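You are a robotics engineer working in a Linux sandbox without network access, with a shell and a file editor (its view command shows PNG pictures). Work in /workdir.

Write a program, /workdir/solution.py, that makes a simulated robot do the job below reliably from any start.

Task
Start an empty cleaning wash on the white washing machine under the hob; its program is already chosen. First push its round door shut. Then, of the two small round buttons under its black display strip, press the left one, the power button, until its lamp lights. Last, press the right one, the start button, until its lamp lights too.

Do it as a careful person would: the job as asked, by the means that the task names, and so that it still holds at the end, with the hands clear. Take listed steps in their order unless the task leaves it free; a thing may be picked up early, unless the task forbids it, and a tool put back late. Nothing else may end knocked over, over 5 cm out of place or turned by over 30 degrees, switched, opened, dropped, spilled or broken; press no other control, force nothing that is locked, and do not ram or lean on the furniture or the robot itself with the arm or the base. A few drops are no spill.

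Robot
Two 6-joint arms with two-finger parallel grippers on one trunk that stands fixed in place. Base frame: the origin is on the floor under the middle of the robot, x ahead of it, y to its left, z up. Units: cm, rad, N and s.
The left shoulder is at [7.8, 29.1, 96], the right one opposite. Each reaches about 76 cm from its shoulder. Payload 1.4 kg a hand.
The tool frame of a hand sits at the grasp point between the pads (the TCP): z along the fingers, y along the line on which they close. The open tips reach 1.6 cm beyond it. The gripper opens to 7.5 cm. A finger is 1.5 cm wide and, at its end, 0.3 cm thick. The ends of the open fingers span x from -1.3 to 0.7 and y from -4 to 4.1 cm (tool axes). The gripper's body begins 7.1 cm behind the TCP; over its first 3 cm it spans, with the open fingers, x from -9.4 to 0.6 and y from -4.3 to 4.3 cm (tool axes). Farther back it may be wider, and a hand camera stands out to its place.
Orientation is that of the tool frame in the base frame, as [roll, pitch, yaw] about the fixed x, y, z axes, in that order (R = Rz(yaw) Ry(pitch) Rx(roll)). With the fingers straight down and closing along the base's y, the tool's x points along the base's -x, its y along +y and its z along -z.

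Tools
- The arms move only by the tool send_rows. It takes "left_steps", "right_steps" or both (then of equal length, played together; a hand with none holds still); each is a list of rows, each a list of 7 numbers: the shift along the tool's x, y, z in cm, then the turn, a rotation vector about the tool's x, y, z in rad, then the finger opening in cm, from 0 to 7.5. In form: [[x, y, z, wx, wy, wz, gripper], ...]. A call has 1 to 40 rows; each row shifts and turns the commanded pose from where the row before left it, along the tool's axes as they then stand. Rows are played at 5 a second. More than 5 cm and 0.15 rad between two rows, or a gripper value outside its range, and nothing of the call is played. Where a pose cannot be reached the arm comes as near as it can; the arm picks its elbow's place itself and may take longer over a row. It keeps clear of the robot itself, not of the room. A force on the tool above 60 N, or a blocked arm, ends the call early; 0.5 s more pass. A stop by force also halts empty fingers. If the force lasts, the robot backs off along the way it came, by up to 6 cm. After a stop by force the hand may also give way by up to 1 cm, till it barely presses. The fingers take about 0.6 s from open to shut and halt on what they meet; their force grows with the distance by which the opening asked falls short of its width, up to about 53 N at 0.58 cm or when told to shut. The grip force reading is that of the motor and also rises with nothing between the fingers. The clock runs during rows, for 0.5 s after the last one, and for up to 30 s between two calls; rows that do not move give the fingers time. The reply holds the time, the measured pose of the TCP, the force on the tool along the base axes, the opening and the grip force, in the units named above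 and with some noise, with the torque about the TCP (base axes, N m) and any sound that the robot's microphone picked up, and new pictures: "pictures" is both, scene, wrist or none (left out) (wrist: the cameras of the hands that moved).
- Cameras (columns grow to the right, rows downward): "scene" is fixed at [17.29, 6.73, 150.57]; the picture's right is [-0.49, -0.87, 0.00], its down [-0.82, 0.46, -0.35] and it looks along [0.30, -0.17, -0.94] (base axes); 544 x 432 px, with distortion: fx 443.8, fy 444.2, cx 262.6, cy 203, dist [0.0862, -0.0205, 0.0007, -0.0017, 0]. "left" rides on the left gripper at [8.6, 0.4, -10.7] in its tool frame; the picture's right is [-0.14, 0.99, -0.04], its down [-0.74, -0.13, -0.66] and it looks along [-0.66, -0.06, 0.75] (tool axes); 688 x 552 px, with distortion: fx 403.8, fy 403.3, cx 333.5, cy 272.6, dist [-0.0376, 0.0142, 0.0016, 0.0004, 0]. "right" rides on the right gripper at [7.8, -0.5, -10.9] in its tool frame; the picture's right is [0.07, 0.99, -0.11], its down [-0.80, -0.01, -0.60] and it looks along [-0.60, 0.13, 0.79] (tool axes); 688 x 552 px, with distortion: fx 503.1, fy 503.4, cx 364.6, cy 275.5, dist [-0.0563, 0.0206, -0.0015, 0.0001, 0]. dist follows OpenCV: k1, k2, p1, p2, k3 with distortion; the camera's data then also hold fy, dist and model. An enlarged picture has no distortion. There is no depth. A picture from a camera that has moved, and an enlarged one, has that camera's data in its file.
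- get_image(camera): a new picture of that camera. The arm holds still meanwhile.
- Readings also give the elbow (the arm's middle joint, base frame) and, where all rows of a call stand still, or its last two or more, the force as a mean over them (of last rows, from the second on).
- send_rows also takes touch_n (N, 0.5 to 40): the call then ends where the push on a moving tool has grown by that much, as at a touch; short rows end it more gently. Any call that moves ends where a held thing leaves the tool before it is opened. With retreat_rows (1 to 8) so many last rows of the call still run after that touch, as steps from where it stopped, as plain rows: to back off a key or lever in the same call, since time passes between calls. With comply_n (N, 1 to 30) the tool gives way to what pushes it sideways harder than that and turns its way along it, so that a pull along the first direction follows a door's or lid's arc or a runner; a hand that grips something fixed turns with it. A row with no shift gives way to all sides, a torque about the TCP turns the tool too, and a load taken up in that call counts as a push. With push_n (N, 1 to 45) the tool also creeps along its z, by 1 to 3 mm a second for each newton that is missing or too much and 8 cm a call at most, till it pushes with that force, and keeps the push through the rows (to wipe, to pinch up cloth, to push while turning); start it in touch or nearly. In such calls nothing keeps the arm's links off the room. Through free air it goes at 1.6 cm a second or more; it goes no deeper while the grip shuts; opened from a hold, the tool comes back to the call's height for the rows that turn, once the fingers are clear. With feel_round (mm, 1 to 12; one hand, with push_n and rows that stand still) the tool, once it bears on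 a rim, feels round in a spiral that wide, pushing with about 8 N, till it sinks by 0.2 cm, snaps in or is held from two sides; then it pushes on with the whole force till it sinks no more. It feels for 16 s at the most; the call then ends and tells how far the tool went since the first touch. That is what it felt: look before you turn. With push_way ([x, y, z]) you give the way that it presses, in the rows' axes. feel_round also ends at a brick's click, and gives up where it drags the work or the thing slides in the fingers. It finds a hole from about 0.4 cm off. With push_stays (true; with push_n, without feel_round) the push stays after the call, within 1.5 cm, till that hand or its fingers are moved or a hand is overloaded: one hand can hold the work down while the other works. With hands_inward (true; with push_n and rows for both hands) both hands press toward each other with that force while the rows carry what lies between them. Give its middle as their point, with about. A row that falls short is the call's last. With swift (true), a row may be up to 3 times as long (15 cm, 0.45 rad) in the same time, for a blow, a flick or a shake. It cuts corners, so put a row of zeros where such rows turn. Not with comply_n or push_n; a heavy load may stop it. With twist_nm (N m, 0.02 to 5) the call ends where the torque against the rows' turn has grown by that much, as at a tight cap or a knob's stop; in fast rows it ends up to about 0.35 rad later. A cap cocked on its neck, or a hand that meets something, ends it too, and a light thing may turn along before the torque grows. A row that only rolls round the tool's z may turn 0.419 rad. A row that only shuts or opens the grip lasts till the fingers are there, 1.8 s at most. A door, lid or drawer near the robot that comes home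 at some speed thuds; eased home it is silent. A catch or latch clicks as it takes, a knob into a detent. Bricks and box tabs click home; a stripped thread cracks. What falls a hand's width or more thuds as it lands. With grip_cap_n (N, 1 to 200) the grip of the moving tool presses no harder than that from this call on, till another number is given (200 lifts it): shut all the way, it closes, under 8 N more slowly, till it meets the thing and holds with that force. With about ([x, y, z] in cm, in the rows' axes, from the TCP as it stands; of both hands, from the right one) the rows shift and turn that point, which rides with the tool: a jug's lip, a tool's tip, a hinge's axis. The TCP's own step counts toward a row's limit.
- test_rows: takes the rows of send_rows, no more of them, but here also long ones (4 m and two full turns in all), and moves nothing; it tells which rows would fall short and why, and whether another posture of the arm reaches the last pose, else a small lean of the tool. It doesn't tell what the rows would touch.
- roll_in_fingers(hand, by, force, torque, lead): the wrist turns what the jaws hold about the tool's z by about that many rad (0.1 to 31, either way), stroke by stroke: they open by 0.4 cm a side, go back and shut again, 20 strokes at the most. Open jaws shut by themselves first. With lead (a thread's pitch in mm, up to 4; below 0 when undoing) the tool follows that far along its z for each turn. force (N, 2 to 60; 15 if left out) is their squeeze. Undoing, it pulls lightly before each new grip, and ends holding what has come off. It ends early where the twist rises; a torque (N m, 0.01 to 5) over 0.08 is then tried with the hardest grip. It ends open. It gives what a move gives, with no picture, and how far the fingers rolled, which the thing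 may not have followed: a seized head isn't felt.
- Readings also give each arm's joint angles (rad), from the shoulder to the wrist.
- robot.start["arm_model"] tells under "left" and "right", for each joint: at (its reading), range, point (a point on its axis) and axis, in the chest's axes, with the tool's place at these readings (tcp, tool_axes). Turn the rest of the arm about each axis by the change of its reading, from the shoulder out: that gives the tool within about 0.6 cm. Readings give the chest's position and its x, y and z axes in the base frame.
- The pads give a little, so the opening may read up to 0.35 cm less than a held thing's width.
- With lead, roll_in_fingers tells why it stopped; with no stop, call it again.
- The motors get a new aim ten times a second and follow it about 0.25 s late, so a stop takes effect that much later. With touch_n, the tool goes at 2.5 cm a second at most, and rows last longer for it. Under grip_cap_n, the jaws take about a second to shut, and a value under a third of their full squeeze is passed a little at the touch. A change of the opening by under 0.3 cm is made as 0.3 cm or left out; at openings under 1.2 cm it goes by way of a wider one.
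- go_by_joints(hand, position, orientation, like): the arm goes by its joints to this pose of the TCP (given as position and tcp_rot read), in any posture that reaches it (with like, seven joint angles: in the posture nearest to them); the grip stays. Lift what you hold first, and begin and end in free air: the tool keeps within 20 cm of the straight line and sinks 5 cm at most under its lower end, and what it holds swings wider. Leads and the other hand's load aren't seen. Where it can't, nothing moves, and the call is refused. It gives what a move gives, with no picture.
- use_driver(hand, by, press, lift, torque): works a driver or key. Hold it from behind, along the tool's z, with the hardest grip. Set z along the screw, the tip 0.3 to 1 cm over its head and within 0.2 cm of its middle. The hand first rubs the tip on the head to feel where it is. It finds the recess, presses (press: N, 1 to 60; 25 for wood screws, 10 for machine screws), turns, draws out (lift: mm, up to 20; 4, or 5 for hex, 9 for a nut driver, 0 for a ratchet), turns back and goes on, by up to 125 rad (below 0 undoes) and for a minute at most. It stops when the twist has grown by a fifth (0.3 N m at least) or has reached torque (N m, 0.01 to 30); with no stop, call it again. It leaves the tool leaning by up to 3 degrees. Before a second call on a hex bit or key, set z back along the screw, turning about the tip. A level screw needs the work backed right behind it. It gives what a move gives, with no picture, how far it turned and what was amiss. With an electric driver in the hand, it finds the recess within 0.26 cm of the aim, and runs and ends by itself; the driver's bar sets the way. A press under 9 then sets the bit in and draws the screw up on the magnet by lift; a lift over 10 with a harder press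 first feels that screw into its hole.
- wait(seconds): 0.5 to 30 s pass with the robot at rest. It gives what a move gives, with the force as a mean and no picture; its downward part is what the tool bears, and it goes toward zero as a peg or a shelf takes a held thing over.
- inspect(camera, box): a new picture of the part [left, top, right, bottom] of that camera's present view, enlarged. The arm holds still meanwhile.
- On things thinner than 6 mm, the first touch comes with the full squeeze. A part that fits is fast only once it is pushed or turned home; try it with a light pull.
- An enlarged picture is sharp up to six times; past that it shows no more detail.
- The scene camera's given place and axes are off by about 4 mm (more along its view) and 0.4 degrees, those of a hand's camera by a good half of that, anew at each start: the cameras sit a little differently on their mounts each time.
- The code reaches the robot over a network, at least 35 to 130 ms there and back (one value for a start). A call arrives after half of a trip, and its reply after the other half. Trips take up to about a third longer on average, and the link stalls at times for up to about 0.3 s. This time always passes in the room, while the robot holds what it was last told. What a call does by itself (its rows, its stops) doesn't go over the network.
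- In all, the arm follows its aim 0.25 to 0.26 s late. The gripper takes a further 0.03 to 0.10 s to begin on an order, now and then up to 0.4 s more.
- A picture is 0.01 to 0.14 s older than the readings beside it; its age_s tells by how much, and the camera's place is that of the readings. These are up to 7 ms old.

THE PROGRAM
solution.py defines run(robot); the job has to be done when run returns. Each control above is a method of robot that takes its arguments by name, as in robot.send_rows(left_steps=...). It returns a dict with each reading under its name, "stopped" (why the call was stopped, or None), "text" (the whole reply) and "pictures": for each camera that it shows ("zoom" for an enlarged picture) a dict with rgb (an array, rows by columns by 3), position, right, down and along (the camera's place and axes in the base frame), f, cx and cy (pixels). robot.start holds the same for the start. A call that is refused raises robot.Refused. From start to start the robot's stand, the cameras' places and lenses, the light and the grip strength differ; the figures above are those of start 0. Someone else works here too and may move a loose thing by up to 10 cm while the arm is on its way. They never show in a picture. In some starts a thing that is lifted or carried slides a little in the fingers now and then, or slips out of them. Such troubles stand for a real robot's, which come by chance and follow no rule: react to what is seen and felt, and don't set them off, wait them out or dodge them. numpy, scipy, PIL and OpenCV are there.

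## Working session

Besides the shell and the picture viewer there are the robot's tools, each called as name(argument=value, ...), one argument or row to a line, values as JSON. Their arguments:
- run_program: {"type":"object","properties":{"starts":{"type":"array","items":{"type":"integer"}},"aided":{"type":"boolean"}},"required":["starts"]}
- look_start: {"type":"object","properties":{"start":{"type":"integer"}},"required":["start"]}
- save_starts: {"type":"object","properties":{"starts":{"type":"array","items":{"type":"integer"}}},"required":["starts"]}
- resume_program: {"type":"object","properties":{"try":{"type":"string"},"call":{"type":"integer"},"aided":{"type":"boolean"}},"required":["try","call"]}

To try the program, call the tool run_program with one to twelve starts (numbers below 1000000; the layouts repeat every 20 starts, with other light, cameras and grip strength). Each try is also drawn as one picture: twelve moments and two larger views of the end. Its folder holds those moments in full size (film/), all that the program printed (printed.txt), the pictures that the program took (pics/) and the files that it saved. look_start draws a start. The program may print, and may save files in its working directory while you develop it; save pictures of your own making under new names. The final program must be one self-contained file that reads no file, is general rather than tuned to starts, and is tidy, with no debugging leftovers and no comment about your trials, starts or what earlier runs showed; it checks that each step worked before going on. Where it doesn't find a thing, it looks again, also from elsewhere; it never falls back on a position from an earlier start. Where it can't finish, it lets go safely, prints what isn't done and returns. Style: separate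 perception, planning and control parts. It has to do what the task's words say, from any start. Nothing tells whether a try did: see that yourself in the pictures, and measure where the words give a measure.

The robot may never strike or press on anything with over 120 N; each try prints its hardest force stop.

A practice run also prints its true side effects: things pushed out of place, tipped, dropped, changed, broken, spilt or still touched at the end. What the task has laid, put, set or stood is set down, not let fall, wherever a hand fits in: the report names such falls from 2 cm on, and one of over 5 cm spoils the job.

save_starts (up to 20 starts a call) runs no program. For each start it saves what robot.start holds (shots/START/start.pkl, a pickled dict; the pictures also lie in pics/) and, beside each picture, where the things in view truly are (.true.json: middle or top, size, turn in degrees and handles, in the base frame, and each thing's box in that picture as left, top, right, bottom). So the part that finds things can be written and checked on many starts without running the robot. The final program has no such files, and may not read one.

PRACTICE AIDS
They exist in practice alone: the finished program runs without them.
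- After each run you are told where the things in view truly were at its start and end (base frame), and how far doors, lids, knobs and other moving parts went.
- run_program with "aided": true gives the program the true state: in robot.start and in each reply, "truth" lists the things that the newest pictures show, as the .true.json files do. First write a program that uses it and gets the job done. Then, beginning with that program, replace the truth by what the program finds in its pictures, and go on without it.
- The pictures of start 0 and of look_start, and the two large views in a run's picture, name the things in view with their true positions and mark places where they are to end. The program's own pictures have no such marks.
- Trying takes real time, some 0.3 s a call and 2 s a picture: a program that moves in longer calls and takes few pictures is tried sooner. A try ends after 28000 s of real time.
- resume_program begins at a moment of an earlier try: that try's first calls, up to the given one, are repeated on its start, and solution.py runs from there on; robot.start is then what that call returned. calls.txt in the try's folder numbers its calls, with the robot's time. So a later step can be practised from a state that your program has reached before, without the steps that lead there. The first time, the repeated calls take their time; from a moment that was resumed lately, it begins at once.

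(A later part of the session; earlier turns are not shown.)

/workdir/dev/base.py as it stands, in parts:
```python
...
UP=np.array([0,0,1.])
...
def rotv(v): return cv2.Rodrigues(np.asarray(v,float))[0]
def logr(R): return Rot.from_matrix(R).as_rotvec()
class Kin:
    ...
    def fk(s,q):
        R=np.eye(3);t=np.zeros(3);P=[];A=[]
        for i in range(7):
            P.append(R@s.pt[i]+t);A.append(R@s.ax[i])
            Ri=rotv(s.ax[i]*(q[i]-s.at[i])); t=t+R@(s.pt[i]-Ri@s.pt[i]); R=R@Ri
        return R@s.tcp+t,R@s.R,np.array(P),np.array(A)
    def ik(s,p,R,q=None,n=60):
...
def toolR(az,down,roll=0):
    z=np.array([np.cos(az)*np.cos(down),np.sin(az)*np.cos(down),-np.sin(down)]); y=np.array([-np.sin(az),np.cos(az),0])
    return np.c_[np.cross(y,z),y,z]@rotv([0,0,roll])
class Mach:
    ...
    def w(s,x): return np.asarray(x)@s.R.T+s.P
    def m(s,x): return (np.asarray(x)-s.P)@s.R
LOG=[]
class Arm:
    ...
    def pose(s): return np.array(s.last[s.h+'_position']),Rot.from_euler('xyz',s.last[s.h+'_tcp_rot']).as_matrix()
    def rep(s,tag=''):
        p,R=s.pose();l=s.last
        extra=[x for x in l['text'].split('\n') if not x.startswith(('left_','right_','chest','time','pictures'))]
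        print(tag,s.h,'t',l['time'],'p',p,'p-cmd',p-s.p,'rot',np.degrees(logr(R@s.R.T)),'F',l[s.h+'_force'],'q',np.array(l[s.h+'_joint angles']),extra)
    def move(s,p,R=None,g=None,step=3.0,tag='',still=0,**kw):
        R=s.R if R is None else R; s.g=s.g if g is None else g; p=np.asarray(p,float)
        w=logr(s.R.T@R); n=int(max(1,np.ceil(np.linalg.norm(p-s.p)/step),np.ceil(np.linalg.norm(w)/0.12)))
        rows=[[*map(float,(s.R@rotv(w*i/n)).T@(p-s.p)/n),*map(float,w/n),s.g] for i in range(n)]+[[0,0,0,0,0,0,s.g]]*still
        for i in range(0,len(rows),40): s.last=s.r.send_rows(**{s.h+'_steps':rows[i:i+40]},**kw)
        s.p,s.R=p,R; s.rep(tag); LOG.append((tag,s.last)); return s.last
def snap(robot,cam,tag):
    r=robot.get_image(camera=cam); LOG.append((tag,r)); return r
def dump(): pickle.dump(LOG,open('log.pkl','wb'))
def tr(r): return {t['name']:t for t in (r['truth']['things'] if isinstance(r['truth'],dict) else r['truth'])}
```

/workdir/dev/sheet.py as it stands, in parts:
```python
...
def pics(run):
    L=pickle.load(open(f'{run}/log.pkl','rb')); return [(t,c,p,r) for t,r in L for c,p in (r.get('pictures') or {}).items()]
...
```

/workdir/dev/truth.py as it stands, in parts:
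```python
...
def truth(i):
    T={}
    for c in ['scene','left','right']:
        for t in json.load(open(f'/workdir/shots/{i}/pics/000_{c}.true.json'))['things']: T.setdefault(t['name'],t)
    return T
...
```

View /workdir/runs/004_start2/film.png

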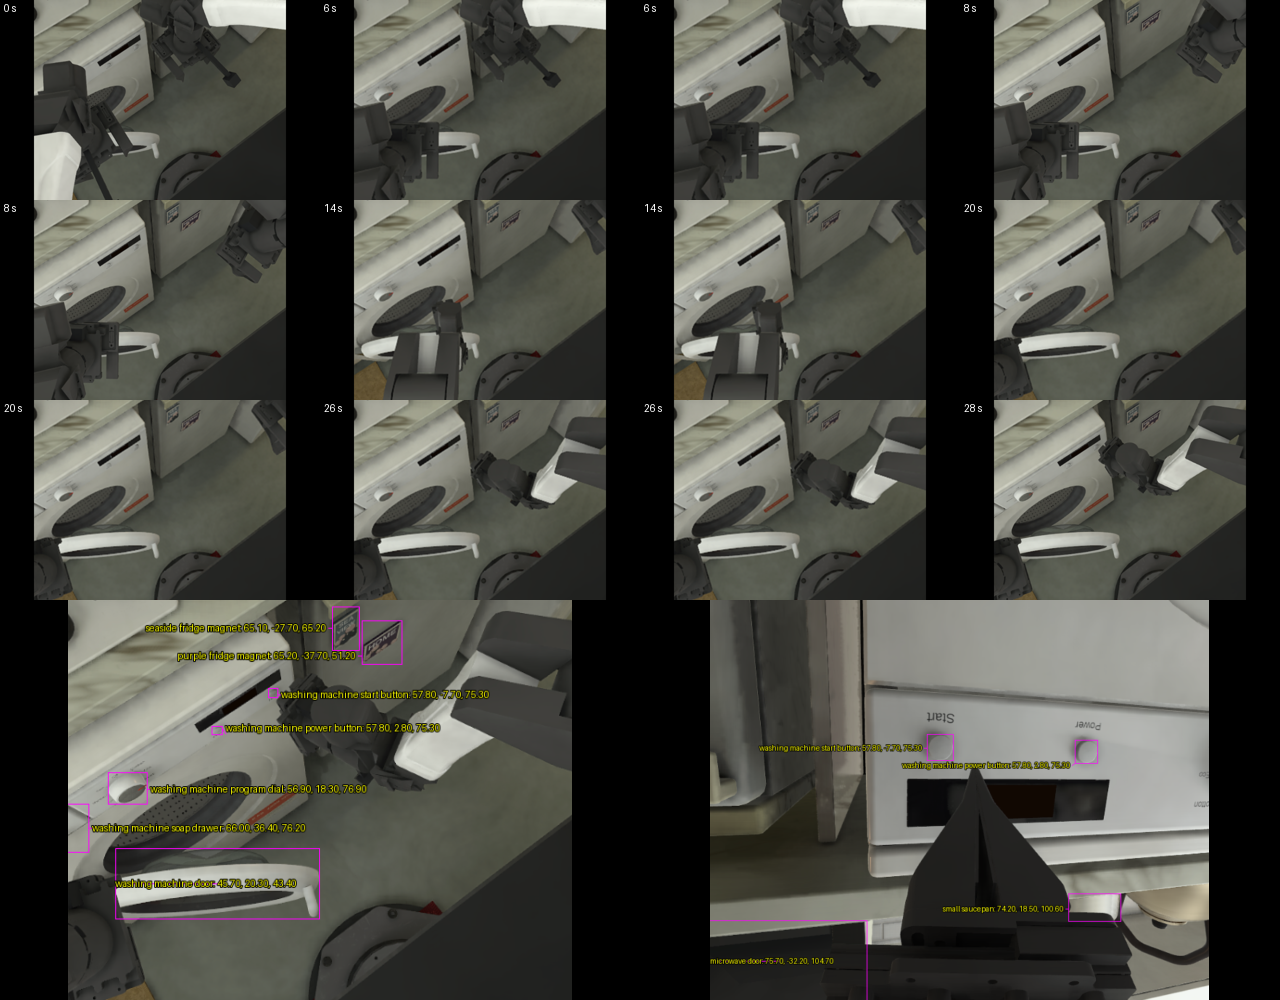

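View /workdir/dev/s.png

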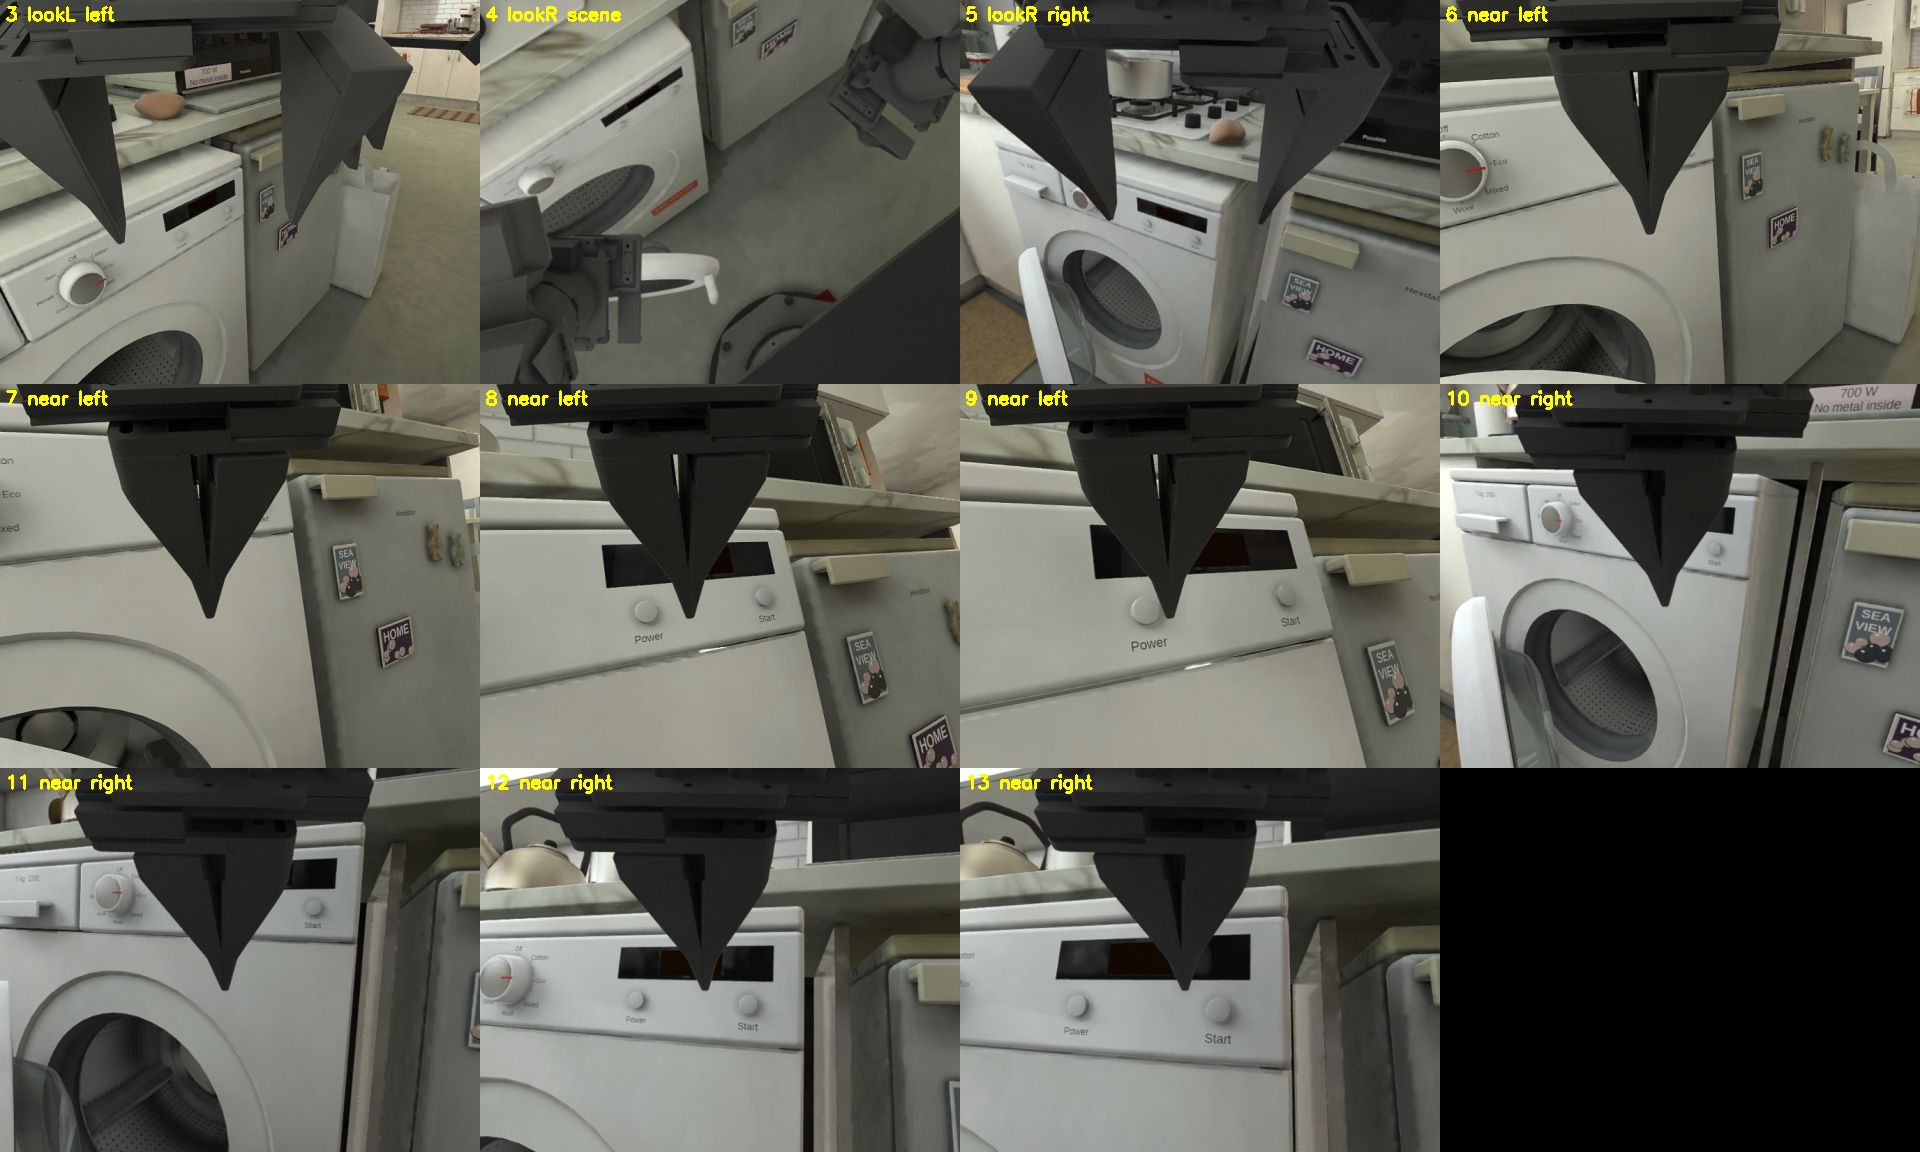

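```bash
cd /workdir && cat > dev/cam.py <<'E'
import sys; sys.path.insert(0,'/workdir/dev')
from base import *; from truth import truth; from sheet import *
import json
from scipy.optimize import least_squares
class Cam:
    def __init__(s,p):
        s.p=np.array(p['position'],float); s.R=Rot.from_matrix(np.c_[p['right'],p['down'],p['along']]).as_matrix()
        s.K=np.array([[p['f'],0,p['cx']],[0,p.get('fy',p['f']),p['cy']],[0,0,1.]]); s.d=np.array(p.get('dist',np.zeros(5)),float); s.rgb=p['rgb']
    def proj(s,X):
        X=np.asarray(X,float); c=(X.reshape(-1,3)-s.p)@s.R
        x,y=c[:,0]/c[:,2],c[:,1]/c[:,2]; r=x*x+y*y; k1,k2,p1,p2,k3=s.d; g=1+r*(k1+r*(k2+r*k3))
        return np.c_[s.K[0,0]*(x*g+2*p1*x*y+p2*(r+2*x*x))+s.K[0,2],s.K[1,1]*(y*g+p1*(r+2*y*y)+2*p2*x*y)+s.K[1,2]].reshape(X.shape[:-1]+(2,))
    def ray(s,px):
        n=cv2.undistortPoints(np.array(px,float).reshape(-1,1,2),s.K,s.d)[:,0]; v=np.c_[n,np.ones(len(n))]@s.R.T; return v/np.linalg.norm(v,axis=1)[:,None]
E
python3 - <<'E'
import sys; sys.path.insert(0,'/workdir/dev')
from cam import *
names=['washing machine power button','washing machine start button','washing machine program dial','seaside fridge magnet']
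for i in range(0,14):
    st=pickle.load(open(f'/workdir/shots/{i}/start.pkl','rb')); o=[]
    for c in ['scene','right','left']:
        C=Cam(st['pictures'][c]); T={t['name']:t for t in json.load(open(f'/workdir/shots/{i}/pics/000_{c}.true.json'))['things']}
        o+=[c]+[np.round(np.reshape(T[n]['box'],(2,2)).mean(0)-C.proj(T[n]['centre'])).tolist() for n in names if n in T and 'box' in T[n]]
    print(i,*o)
P=pics('runs/004_start2'); T=tr(P[0][3])
for i,(t,c,p,r) in enumerate(P):
    if i<3: continue
    C=Cam(p); TT=tr(r)
    print(i,c,[ (np.round(C.proj(T[n]['centre'])).tolist(),TT.get(n,{}).get('box')) for n in names[:3]])
print(str(P[-1][3]['truth'])[:600])
E
```

```text
0 scene [1.0, 0.0] [1.0, 1.0] [2.0, -1.0] right [1.0, -6.0] [6.0, -13.0] [-4.0, 6.0] [16.0, -29.0] left [4.0, -11.0] [2.0, -13.0]
1 scene [0.0, -6.0] [1.0, -7.0] [-1.0, -7.0] [2.0, -2.0] right [12.0, -8.0] [10.0, -6.0] [6.0, 1.0] left [-17.0, -4.0] [-16.0, 4.0]
2 scene [4.0, -2.0] [4.0, -4.0] right [6.0, -10.0] [-8.0, 1.0] left [5.0, 17.0] [7.0, 12.0] [5.0, 27.0]
3 scene [2.0, -5.0] [2.0, -5.0] [2.0, -5.0] right [-4.0, -6.0] [-2.0, -7.0] [-9.0, -12.0] left
4 scene [5.0, 1.0] [5.0, 2.0] [4.0, -1.0] [7.0, 4.0] right [5.0, -12.0] [10.0, -30.0] [0.0, -7.0] left [-29.0, 56.0] [-11.0, 31.0]
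5 scene [5.0, 6.0] [5.0, 6.0] [9.0, 10.0] right [0.0, -7.0] [0.0, -7.0] [-7.0, -8.0] left [37.0, -26.0]
6 scene [-0.0, 2.0] [0.0, 3.0] [1.0, 3.0] right [2.0, -12.0] [1.0, -12.0] [-4.0, -14.0] left [-14.0, 1.0]
7 scene [-5.0, 1.0] [-5.0, 1.0] [-6.0, 1.0] [-5.0, 11.0] right [-4.0, -3.0] [-4.0, -3.0] [-5.0, -3.0] [12.0, -5.0] left
8 scene [1.0, 1.0] right [-5.0, -0.0] [0.0, -4.0] [5.0, -17.0] left [54.0, 2.0]
9 scene [2.0, -1.0] [1.0, -2.0] [1.0, -1.0] [6.0, -2.0] right [-10.0, 4.0] [-24.0, 9.0] left
10 scene [0.0, -0.0] [0.0, -0.0] [1.0, -1.0] [5.0, 1.0] right [-5.0, -9.0] [-3.0, -10.0] [-15.0, -8.0] [-9.0, -15.0] left
11 scene [9.0, -5.0] [9.0, -4.0] [9.0, -5.0] [8.0, 8.0] right [9.0, 19.0] [6.0, 19.0] [4.0, 17.0] [-1.0, 36.0] left
12 scene [-0.0, -4.0] [-1.0, -4.0] [-0.0, -4.0] [-18.0, -5.0] right [12.0, -4.0] [13.0, -3.0] [10.0, 10.0] left
13 scene [0.0, 6.0] [-0.0, 6.0] right [-3.0, -21.0] [-5.0, -15.0] [-2.0, -29.0] [8.0, 26.0] left
3 left [([417.0, 193.0], None), ([347.0, 229.0], None), ([558.0, 128.0], None)]
4 scene [([157.0, 143.0], None), ([217.0, 104.0], None), ([60.0, 205.0], None)]
5 right [([408.0, 235.0], None), ([339.0, 214.0], None), ([499.0, 268.0], None)]
6 left [([431.0, 305.0], None), ([324.0, 322.0], None), ([661.0, 291.0], None)]
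7 left [([447.0, 348.0], None), ([311.0, 350.0], None), ([749.0, 377.0], None)]
8 left [([455.0, 191.0], None), ([281.0, 206.0], None), ([866.0, 207.0], None)]
9 left [([429.0, 188.0], None), ([219.0, 203.0], None), ([982.0, 223.0], None)]
10 right [([387.0, 336.0], None), ([283.0, 326.0], None), ([513.0, 361.0], None)]
11 right [([361.0, 363.0], None), ([228.0, 367.0], None), ([517.0, 377.0], None)]
12 right [([457.0, 228.0], None), ([297.0, 225.0], None), ([646.0, 254.0], None)]
13 right [([515.0, 220.0], None), ([314.0, 220.0], None), ([739.0, 249.0], None)]
[{'name': 'washing machine door', 'centre': [45.7, 20.3, 43.4], 'handles': [[28.9, 6.2, 43.4]], 'moves': 'turns', 'axis': [0.0, 0.0, -1.0], 'pivot': [56.7, 41.4, 43.4], 'now': 30.0, 'shut_open': [0.0, 130.0]}, {'name': 'washing machine power button', 'centre': [57.8, 2.8, 75.3], 'handles': [[57.6, 2.8, 75.3]], 'moves': 'slides', 'axis': [1.0, 0.0, 0.0], 'now': -0.0, 'shut_open': [0.0, 0.2]}, {'name': 'washing machine start button', 'centre': [57.8, -7.7, 75.3], 'handles': [[57.6, -7.7, 75.3]], 'moves': 'slides', 'axis': [1.0, 0.0, 0.0], 'now': -0.0, 'shut_open': [0.0, 0.2]}, {'name': 'washing 
```

```bash
cd /workdir && cat > dev/rect.py <<'E'
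from cam import *
P=pics('/workdir/runs/004_start2'); M=Mach(tr(P[0][3]))
def up(x,y,ox,oy): return [687-(x-ox)*688/480,551-(y-oy)*552/384]
pw=[-.2,0,0];st=[-.2,-10.5,0];di=[-2.0,15.5,1.6];sea=[7.2,-30.51,-10.06];home=[7.2,-40.5,-24.05]
obs={12:[(pw,up(636,1000,480,768)),(st,up(748,1004,480,768)),(di,up(497,978,480,768))],
10:[(st,up(1715,549,1440,384)),(di,up(1553,519,1440,384)),(sea,up(1871,633,1440,384))],
5:[(st,up(1197,240,960,0)),(pw,up(1147,225,960,0)),(sea,up(1300,293,960,0)),(home,up(1335,357,960,0)),(di,up(1079,200,960,0))]}
out=[]
for i,o in obs.items():
    C=Cam(P[i][2]); p0,R0=C.p.copy(),C.R.copy(); X=M.w([a for a,b in o]); x=np.array([b for a,b in o])
    def f(v):
        C.p=p0+v[3:];C.R=rotv(v[:3])@R0; return np.r_[(C.proj(X)-x).ravel(),v[:3]/0.05,v[3:]/0.7]
    r=least_squares(f,np.zeros(6)); print(i,np.degrees(r.x[:3]),r.x[3:],f(r.x)[:-6])
    if i==12: s=32;u0,u1,z0,z1=24,-18,10,-8
    else: s=10;u0,u1,z0,z1=49,-18.2,12,-78
    U,Z=np.meshgrid(u0-np.arange(int((u0-u1)*s))/s,z0-np.arange(int((z0-z1)*s))/s)
    px=C.proj(M.w(np.stack([U*0+(0.25 if i==12 else 0.8),U,Z],-1))).astype(np.float32)
    im=cv2.remap(C.rgb[:,:,::-1].copy(),px[...,0],px[...,1],cv2.INTER_CUBIC)
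    g=2 if i==12 else 5
    for u in range(-20,50,g): cv2.line(im,(int((u0-u)*s),0),(int((u0-u)*s),8),(0,255,255)); cv2.putText(im,str(u),(int((u0-u)*s)-8,20),0,0.4,(0,255,255))
    for z in range(-80,12,g): cv2.line(im,(0,int((z0-z)*s)),(8,int((z0-z)*s)),(0,255,255)); cv2.putText(im,str(z),(10,int((z0-z)*s)+4),0,0.4,(0,0,255))
    for u in range(-20,50,g):
        for z in range(-80,12,g): cv2.circle(im,(int((u0-u)*s),int((z0-z)*s)),1,(255,0,0),-1)
    out.append(im)
b=np.hstack(out[1:]); print(out[0].shape,b.shape)
cv2.imwrite('/workdir/dev/s.png',np.vstack([out[0][:,:b.shape[1]],b[:,:out[0].shape[1]]]))
E
cd dev && python3 rect.py
```

```text
12 [-0.6  -1.68  0.11] [-0.02 -0.36  0.17] [-0.15  0.11  0.02 -0.04  0.09 -0.05]
10 [-1.42 -1.39 -0.3 ] [-0.3  -0.41  0.56] [-0.26  0.57  0.18 -0.31  0.07 -0.26]
5 [-1.77 -1.88 -0.8 ] [-0.12  0.78  0.04] [ 1.8  -0.75 -0.59  1.18 -1.63  0.87  0.88 -0.5  -0.36 -0.77]
(576, 1344, 3) (900, 1344, 3)
```

View /workdir/dev/s.png

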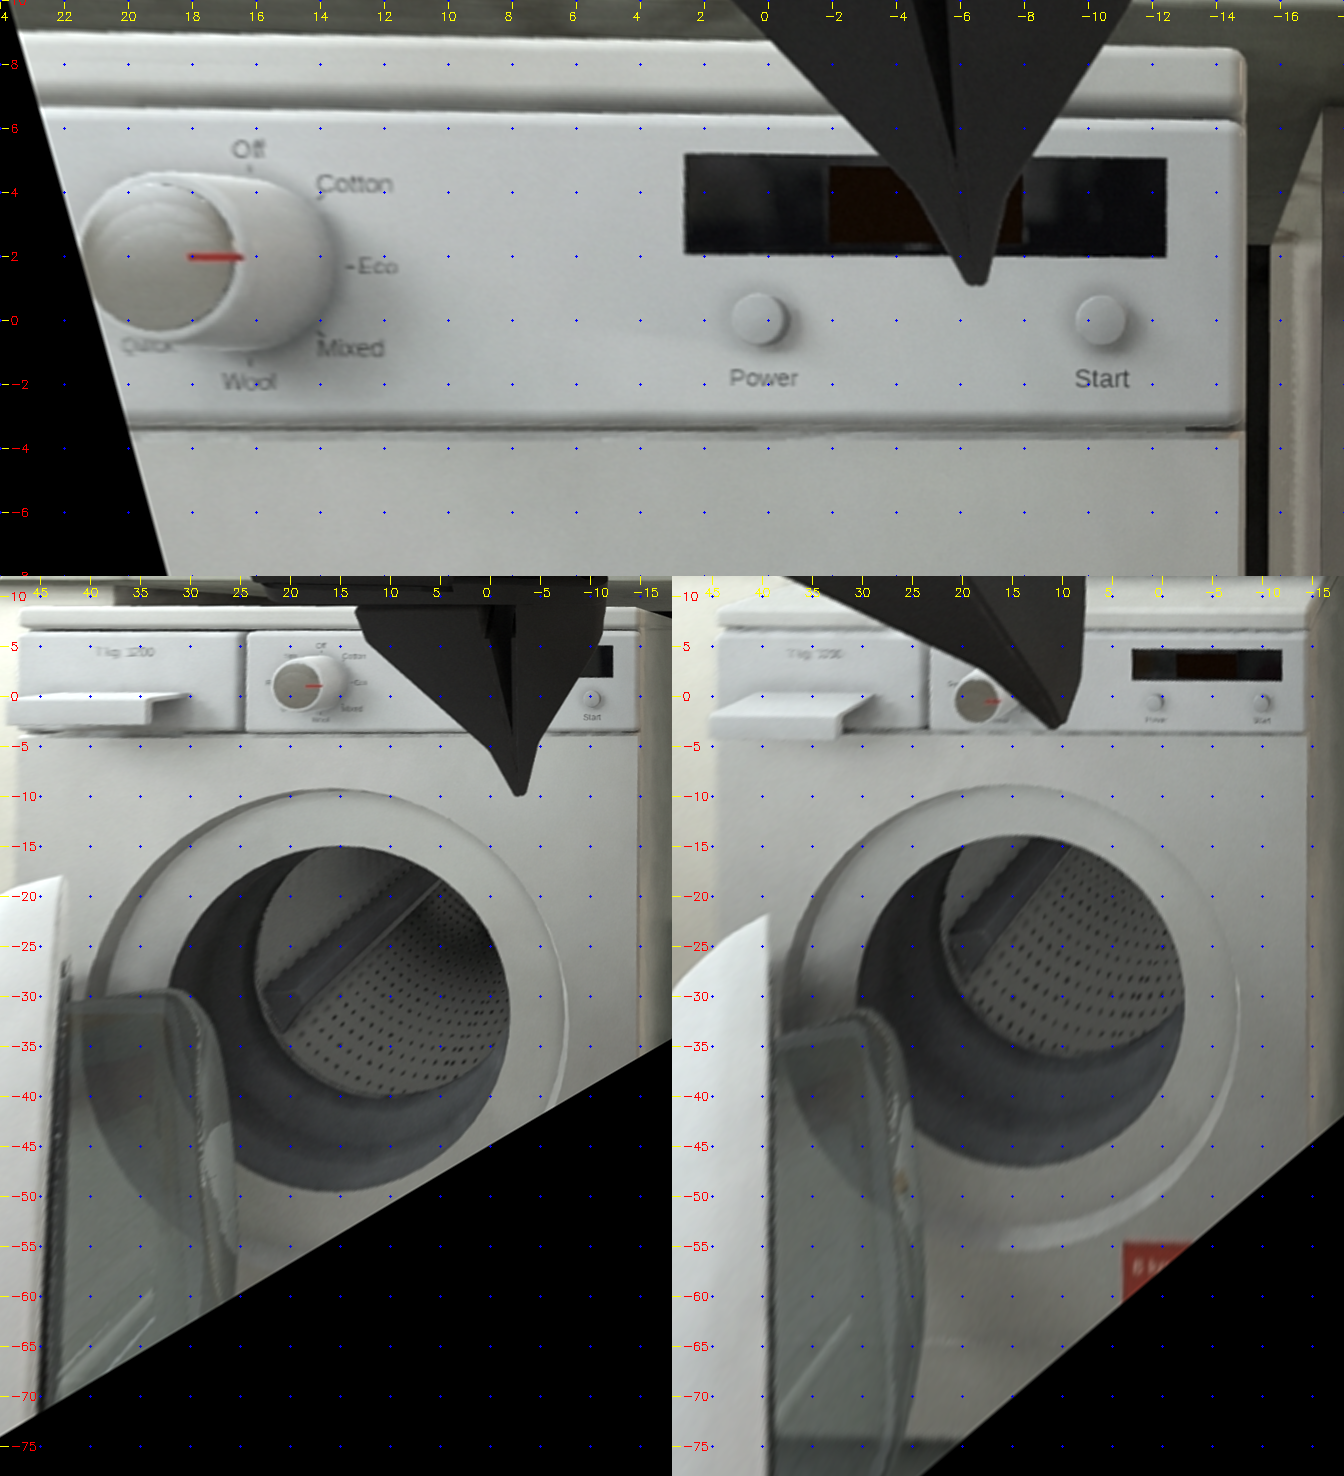

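```bash
cd /workdir/dev && cat > doorv.py <<'E'
from cam import *
def doorpt(a,s,out,z):
    return np.array([-1.05,38.6,-31.85])+np.multiply.outer(s,np.array([-np.sin(a),-np.cos(a),0]))+np.multiply.outer(out,np.array([-np.cos(a),np.sin(a),0]))+np.multiply.outer(z,UP)
names=['washing machine power button','washing machine start button','washing machine program dial']
c=[]
for i in range(40):
    st=pickle.load(open(f'/workdir/shots/{i}/start.pkl','rb')); M=Mach(truth(i)); C=Cam(st['pictures']['scene'])
    d=M.m(C.p)-doorpt(0,0,0,0); a=np.radians(30); o=d@[-np.cos(a),np.sin(a),0]; s=d@[-np.sin(a),-np.cos(a),0]; c.append((abs(o-2),i,o,s))
out=[]
for _,i,o,s in sorted(c)[:6]:
    print(i,o,s)
    st=pickle.load(open(f'/workdir/shots/{i}/start.pkl','rb')); M=Mach(truth(i)); C=Cam(st['pictures']['scene'])
    T={t['name']:t for t in json.load(open(f'/workdir/shots/{i}/pics/000_scene.true.json'))['things']}
    e=[np.reshape(T[n]['box'],(2,2)).mean(0)-C.proj(T[n]['centre']) for n in names if n in T and 'box' in T[n]]
    e=np.mean(e,0) if e else 0
    k=12;S,O=np.meshgrid(-4+np.arange(56*k)/k,-10+np.arange(22*k)/k)
    px=(C.proj(M.w(doorpt(a,S,O,S*0)))+e).astype(np.float32)
    im=cv2.remap(C.rgb[:,:,::-1].copy(),px[...,0],px[...,1],cv2.INTER_CUBIC)
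    for u in range(0,52,2):
        if u%4==0: cv2.putText(im,str(u),((u+4)*k-6,12),0,0.35,(0,255,255))
        for z in range(-8,12,2):
            cv2.circle(im,((u+4)*k,(z+10)*k),1,(255,0,0) if z else (0,0,255),-1); cv2.putText(im,str(z),(2,(z+10)*k+4),0,0.35,(0,255,255))
    out.append(im)
cv2.imwrite('s.png',np.vstack([np.hstack(out[i:i+2]) for i in (0,2,4)]))
E
python3 doorv.py
```

```text
10 1.8097956937624968 23.835965124743257
1 1.70691765991404 67.68606230169783
18 3.3154388486115627 19.28545270052232
24 3.599967785501794 29.74067095379587
6 4.592796280099956 60.40710212371184
36 6.077282655213504 0.397473929411113
```

View /workdir/dev/s.png

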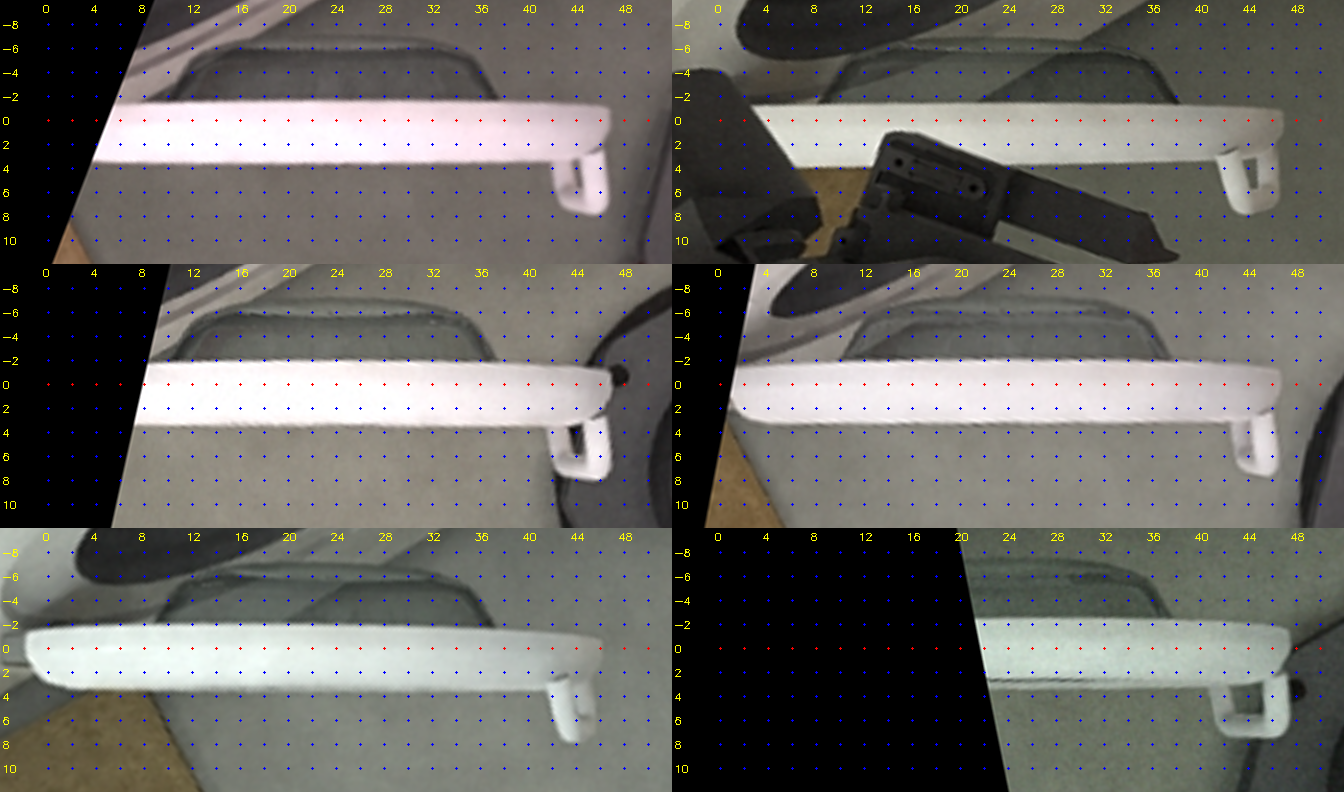

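```bash
cd /workdir/dev && cat >> base.py <<'E'
def doorpt(a,s,out,z):
    return np.array([-1.05,38.6,-31.85])+np.multiply.outer(s,np.array([-np.sin(a),-np.cos(a),0]))+np.multiply.outer(out,np.array([-np.cos(a),np.sin(a),0]))+np.multiply.outer(z,UP)
TIP=np.array([-0.3,0,1.6])
E
cat > reach2.py <<'E'
from cam import *
d=np.radians
for i in [0,2,9,11,18]:
    st=pickle.load(open(f'/workdir/shots/{i}/start.pkl','rb')); M=Mach(truth(i))
    for h in ['left','right']:
        k=Kin(st,h)
        for phi in [30,45,60,80]:
            s,z=23.2+19*np.cos(d(phi)),19*np.sin(d(phi)); res=[]
            for dn in range(10,90,10):
                for az in range(-30,76,15):
                    R=toolR(M.yaw+d(az),d(dn)); ok=True; q=None
                    for a,o in [(0,1),(0,3.3),(d(15),3.3),(d(30),7)]:
                        p=M.w(doorpt(a,s,o,z)); q,e=k.ik(p-R@TIP,R,q,25)
                        if e>0.3: ok=False;break
                        if a==0:
                            _,_,Pj,A=k.fk(q); tau=np.cross(A,p-Pj)@M.R[:,0]*44.4/s; qq=q
                    if ok: res.append((np.degrees(np.arccos(R[:,2]@M.R[:,0])).round(),dn,az,tau.round(),qq))
            res.sort(key=lambda r:r[0]); print(i,h,phi,len(res),*(res[0] if res else []))
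E
time python3 reach2.py
```

```text
0 left 30 0
0 left 45 0
0 left 60 5 20.0 20 0 [ 15. -47.   0. -41. -17.  -1.   0.] [ 0.49  1.74  0.    0.9  -0.71  1.37 -0.07]
0 left 80 6 10.0 10 0 [ 29. -53.   0. -42. -14.  -1.  -0.] [ 0.36  1.82  0.    0.8  -0.86  1.24 -0.06]
0 right 30 17 41.0 30 30 [-56. -17.   0. -15.  -7.  14.  -2.] [ 0.51  1.7   0.    1.19 -0.68  2.15  0.39]
0 right 45 15 46.0 10 45 [-64. -17.   0. -14.  -4.  16.  -4.] [ 0.5   1.82  0.    1.2  -1.26  1.98  0.08]
0 right 60 12 46.0 10 45 [-77. -16.   0. -14.  -4.  18.  -4.] [ 0.53  1.76  0.    1.11 -1.11  2.01  0.08]
0 right 80 2 75.0 10 75 [-106.  -25.    0.  -20.   -6.   29.   -7.] [ 0.4   1.82  0.    0.81 -0.88  1.37 -0.04]
2 left 30 14 25.0 20 15 [-32. -34.   0. -29. -11.   1.   1.] [ 0.79  1.82  0.    1.06 -0.68  2.52  0.54]
2 left 45 22 18.0 10 15 [-31. -34.   0. -29.  -8.  -3.   1.] [ 0.77  1.78  0.    1.28 -1.16  2.58  0.28]
2 left 60 29 25.0 20 15 [-29. -38.   0. -41. -15.  -0.   1.] [ 0.67  1.49  0.    1.64 -1.01  2.42  0.43]
2 left 80 43 36.0 20 30 [-25. -47.   0. -54. -21.  -4.   3.] [ 0.6   1.37  0.    1.71 -0.82  2.58  0.62]
2 right 30 31 10.0 10 0 [-35. -33.   0. -25.  -7.   1.  -0.] [ 0.81  2.01  0.    0.94 -1.12  2.36  0.18]
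2 right 45 31 10.0 10 0 [-42. -31.   0. -25.  -7.   2.  -0.] [ 0.85  1.86  0.    1.04 -1.07  2.41  0.2 ]
2 right 60 27 10.0 10 0 [-52. -30.   0. -25.  -8.   2.  -0.] [ 0.91  1.8   0.    0.98 -0.93  2.46  0.22]
2 right 80 20 18.0 10 15 [-75. -34.   0. -29.  -9.   9.  -2.] [ 0.92  1.77  0.    0.94 -0.92  2.22  0.13]
9 left 30 0
9 left 45 0
9 left 60 3 20.0 20 0 [  8. -48.   0. -42. -17.  -1.  -0.] [ 0.66  1.74  0.    0.88 -0.7   1.47 -0.04]
9 left 80 6 10.0 10 0 [ 20. -54.   0. -44. -14.  -0.  -0.] [ 0.54  1.8   0.    0.85 -0.9   1.34 -0.04]
9 right 30 37 33.0 30 15 [-47. -15.   0. -15.  -6.  12.  -1.] [ 0.48  1.57  0.    1.53 -0.73  2.38  0.65]
9 right 45 31 25.0 20 15 [-54. -12.   0. -12.  -4.  11.  -1.] [ 0.54  1.57  0.    1.49 -0.86  2.52  0.54]
9 right 60 26 31.0 10 30 [-66. -13.   0. -12.  -3.  14.  -3.] [ 0.53  1.64  0.    1.49 -1.32  2.33  0.17]
9 right 80 19 31.0 10 30 [-92. -13.   0. -12.  -4.  17.  -3.] [ 0.57  1.65  0.    1.23 -1.05  2.37  0.18]
11 left 30 0
11 left 45 3 20.0 20 0 [  7. -46.   0. -38. -15.  -0.  -0.] [ 0.77  1.81  0.    0.87 -0.76  1.46 -0.04]
11 left 60 7 20.0 20 0 [ 13. -47.   0. -42. -17.  -1.  -0.] [ 0.7   1.7   0.    0.98 -0.75  1.39 -0.07]
11 left 80 9 10.0 10 0 [ 27. -52.   0. -44. -14.  -1.  -0.] [ 0.57  1.77  0.    0.9  -0.92  1.26 -0.06]
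11 right 30 35 36.0 20 30 [-46.  -9.   0.  -8.  -3.  13.  -2.] [ 0.5   1.69  0.    1.74 -1.35  2.37  0.38]
11 right 45 35 31.0 10 30 [-53.  -6.   0.  -6.  -2.  12.  -2.] [ 0.55  1.71  0.    1.66 -1.52  2.46  0.22]
11 right 60 25 31.0 10 30 [-65.  -6.   0.  -6.  -2.  14.  -3.] [ 0.56  1.61  0.    1.62 -1.37  2.48  0.23]
11 right 80 21 31.0 10 30 [-90.  -6.   0.  -6.  -2.  17.  -3.] [ 0.58  1.59  0.    1.38 -1.11  2.49  0.23]
18 left 30 7 33.0 30 -15 [ -2. -48.   0. -42. -18.   3.  -1.] [ 0.87  1.76  0.    1.02 -0.67  1.31 -0.15]
18 left 45 16 30.0 30 0 [  2. -47.   0. -46. -20.  -0.   0.] [ 0.88  1.59  0.    1.24 -0.74  1.55 -0.01]
18 left 60 20 25.0 20 -15 [  7. -47.   0. -47. -17.   4.  -1.] [ 0.71  1.59  0.    1.29 -0.93  1.14 -0.17]
18 left 80 25 18.0 10 -15 [ 19. -53.   0. -49. -14.   6.  -2.] [ 0.57  1.66  0.    1.22 -1.1   0.98 -0.12]
18 right 30 34 33.0 30 15 [-40.  -2.   0.  -2.  -1.  14.  -1.] [ 0.63  1.49  0.    1.88 -0.71  2.55  1.02]
18 right 45 35 33.0 30 15 [-46.  -2.   0.  -2.  -1.  16.  -1.] [ 0.63  1.35  0.    1.88 -0.56  2.55  1.02]
18 right 60 37 33.0 30 15 [-57.  -1.   0.  -2.  -1.  18.  -1.] [ 0.64  1.28  0.    1.78 -0.37  2.55  1.03]
18 right 80 25 31.0 10 30 [-81.   1.   0.   1.   0.  18.  -3.] [ 0.68  1.52  0.    1.68 -1.28  2.6   0.3 ]
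real	0m12.229s
user	0m12.189s
sys	0m0.128s
```

```bash
cd /workdir && python3 - <<'E'
s=open('dev/base.py').read()
s=s.replace("('left_','right_','chest','time','pictures'))]","('left_','right_','chest','time','pictures','left joints','right joints'))]\n        if 'truth' in l: extra+=[t['now'] for n,t in tr(l).items() if n in ('washing machine door','washing machine power button','washing machine start button')]")
s=s.replace("'t',l['time'],'p',p,'p-cmd',p-s.p,'rot',np.degrees(logr(R@s.R.T)),'F',l[s.h+'_force'],'q',np.array(l[s.h+'_joint angles']),extra)","l['time'],'tip',s.M.m(p+R@TIP).round(1),'lag',((p-s.p)@s.M.R).round(1),'rot',np.degrees(logr(R@s.R.T)@s.M.R).round(0),'F',(l[s.h+'_force']@s.M.R).round(0),extra)")
open('dev/base.py','w').write(s)
E
cat > dev/e2.py <<'E'
def run(robot):
    M=Arm.M=Mach(tr(robot.start)); L=Arm(robot,'left'); R=Arm(robot,'right'); LOG.append(('start',robot.start)); d=np.radians
    useL=abs(L.p[0]-37.95)<0.05
    try:
        R.move([27,-22,100],toolR(d(25),d(80)),tag='lookR',pictures='wrist')
        L.move([32,20,98],toolR(d(-25),d(80)),tag='lookL',pictures='both')
        A,phi,dn,az=(L,60,30,0) if useL else (R,35,35,40)
        s,z=23.2+19*np.cos(d(phi)),19*np.sin(d(phi)); T=toolR(M.yaw+d(az),d(dn))
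        at=lambda a,o,up=0:M.w(doorpt(d(a),s,o,z+up))-T@TIP
        A.move(at(30,8,20),toolR(M.yaw+d(az),d(50)),g=0,tag='above')
        A.move(at(30,8),T,tag='pre',pictures='wrist')
        for a in [30,25,20,15,10,6,4,2,1,0]: A.move(at(a,3.3),step=1,tag=f'a{a}')
        for o in [2.8,2.3,1.8,1.3,0.3,-0.7,-1.7]:
            r=A.move(at(0,o),step=0.5,tag=f'o{o}',still=2)
            if r['stopped']: break
        A.move(at(0,12),tag='back',pictures='both')
        if not useL:
            A.move(at(10,12,20),toolR(M.yaw+d(az),d(50)),tag='up'); R.move([27,-22,100],toolR(d(25),d(80)),g=7.5,tag='lookR',pictures='wrist')
        T=toolR(M.yaw,d(20))
        for u in [0,-10.5]:
            at=lambda n:M.w([n,u,0])-T@np.array([-0.8,0,1.6])
            L.move(at(-8),T,g=0,tag='pre',pictures='wrist'); L.move(at(-2.5),step=1,tag='pre')
            c=at(-2.5)-L.pose()[0]; L.move(at(-2.5)+c,tag='pre',pictures='wrist')
            for n in [-1,-.5,0,.5,1]: L.move(at(n)+c,step=0.3,tag=f'n{n}',still=2)
            snap(robot,'left','pressed')
            L.move(at(-6),tag='off',pictures='wrist')
        snap(robot,'right','end')
    finally: dump()
E
cat dev/base.py dev/e2.py > solution.py
```

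```text
(no output)
```

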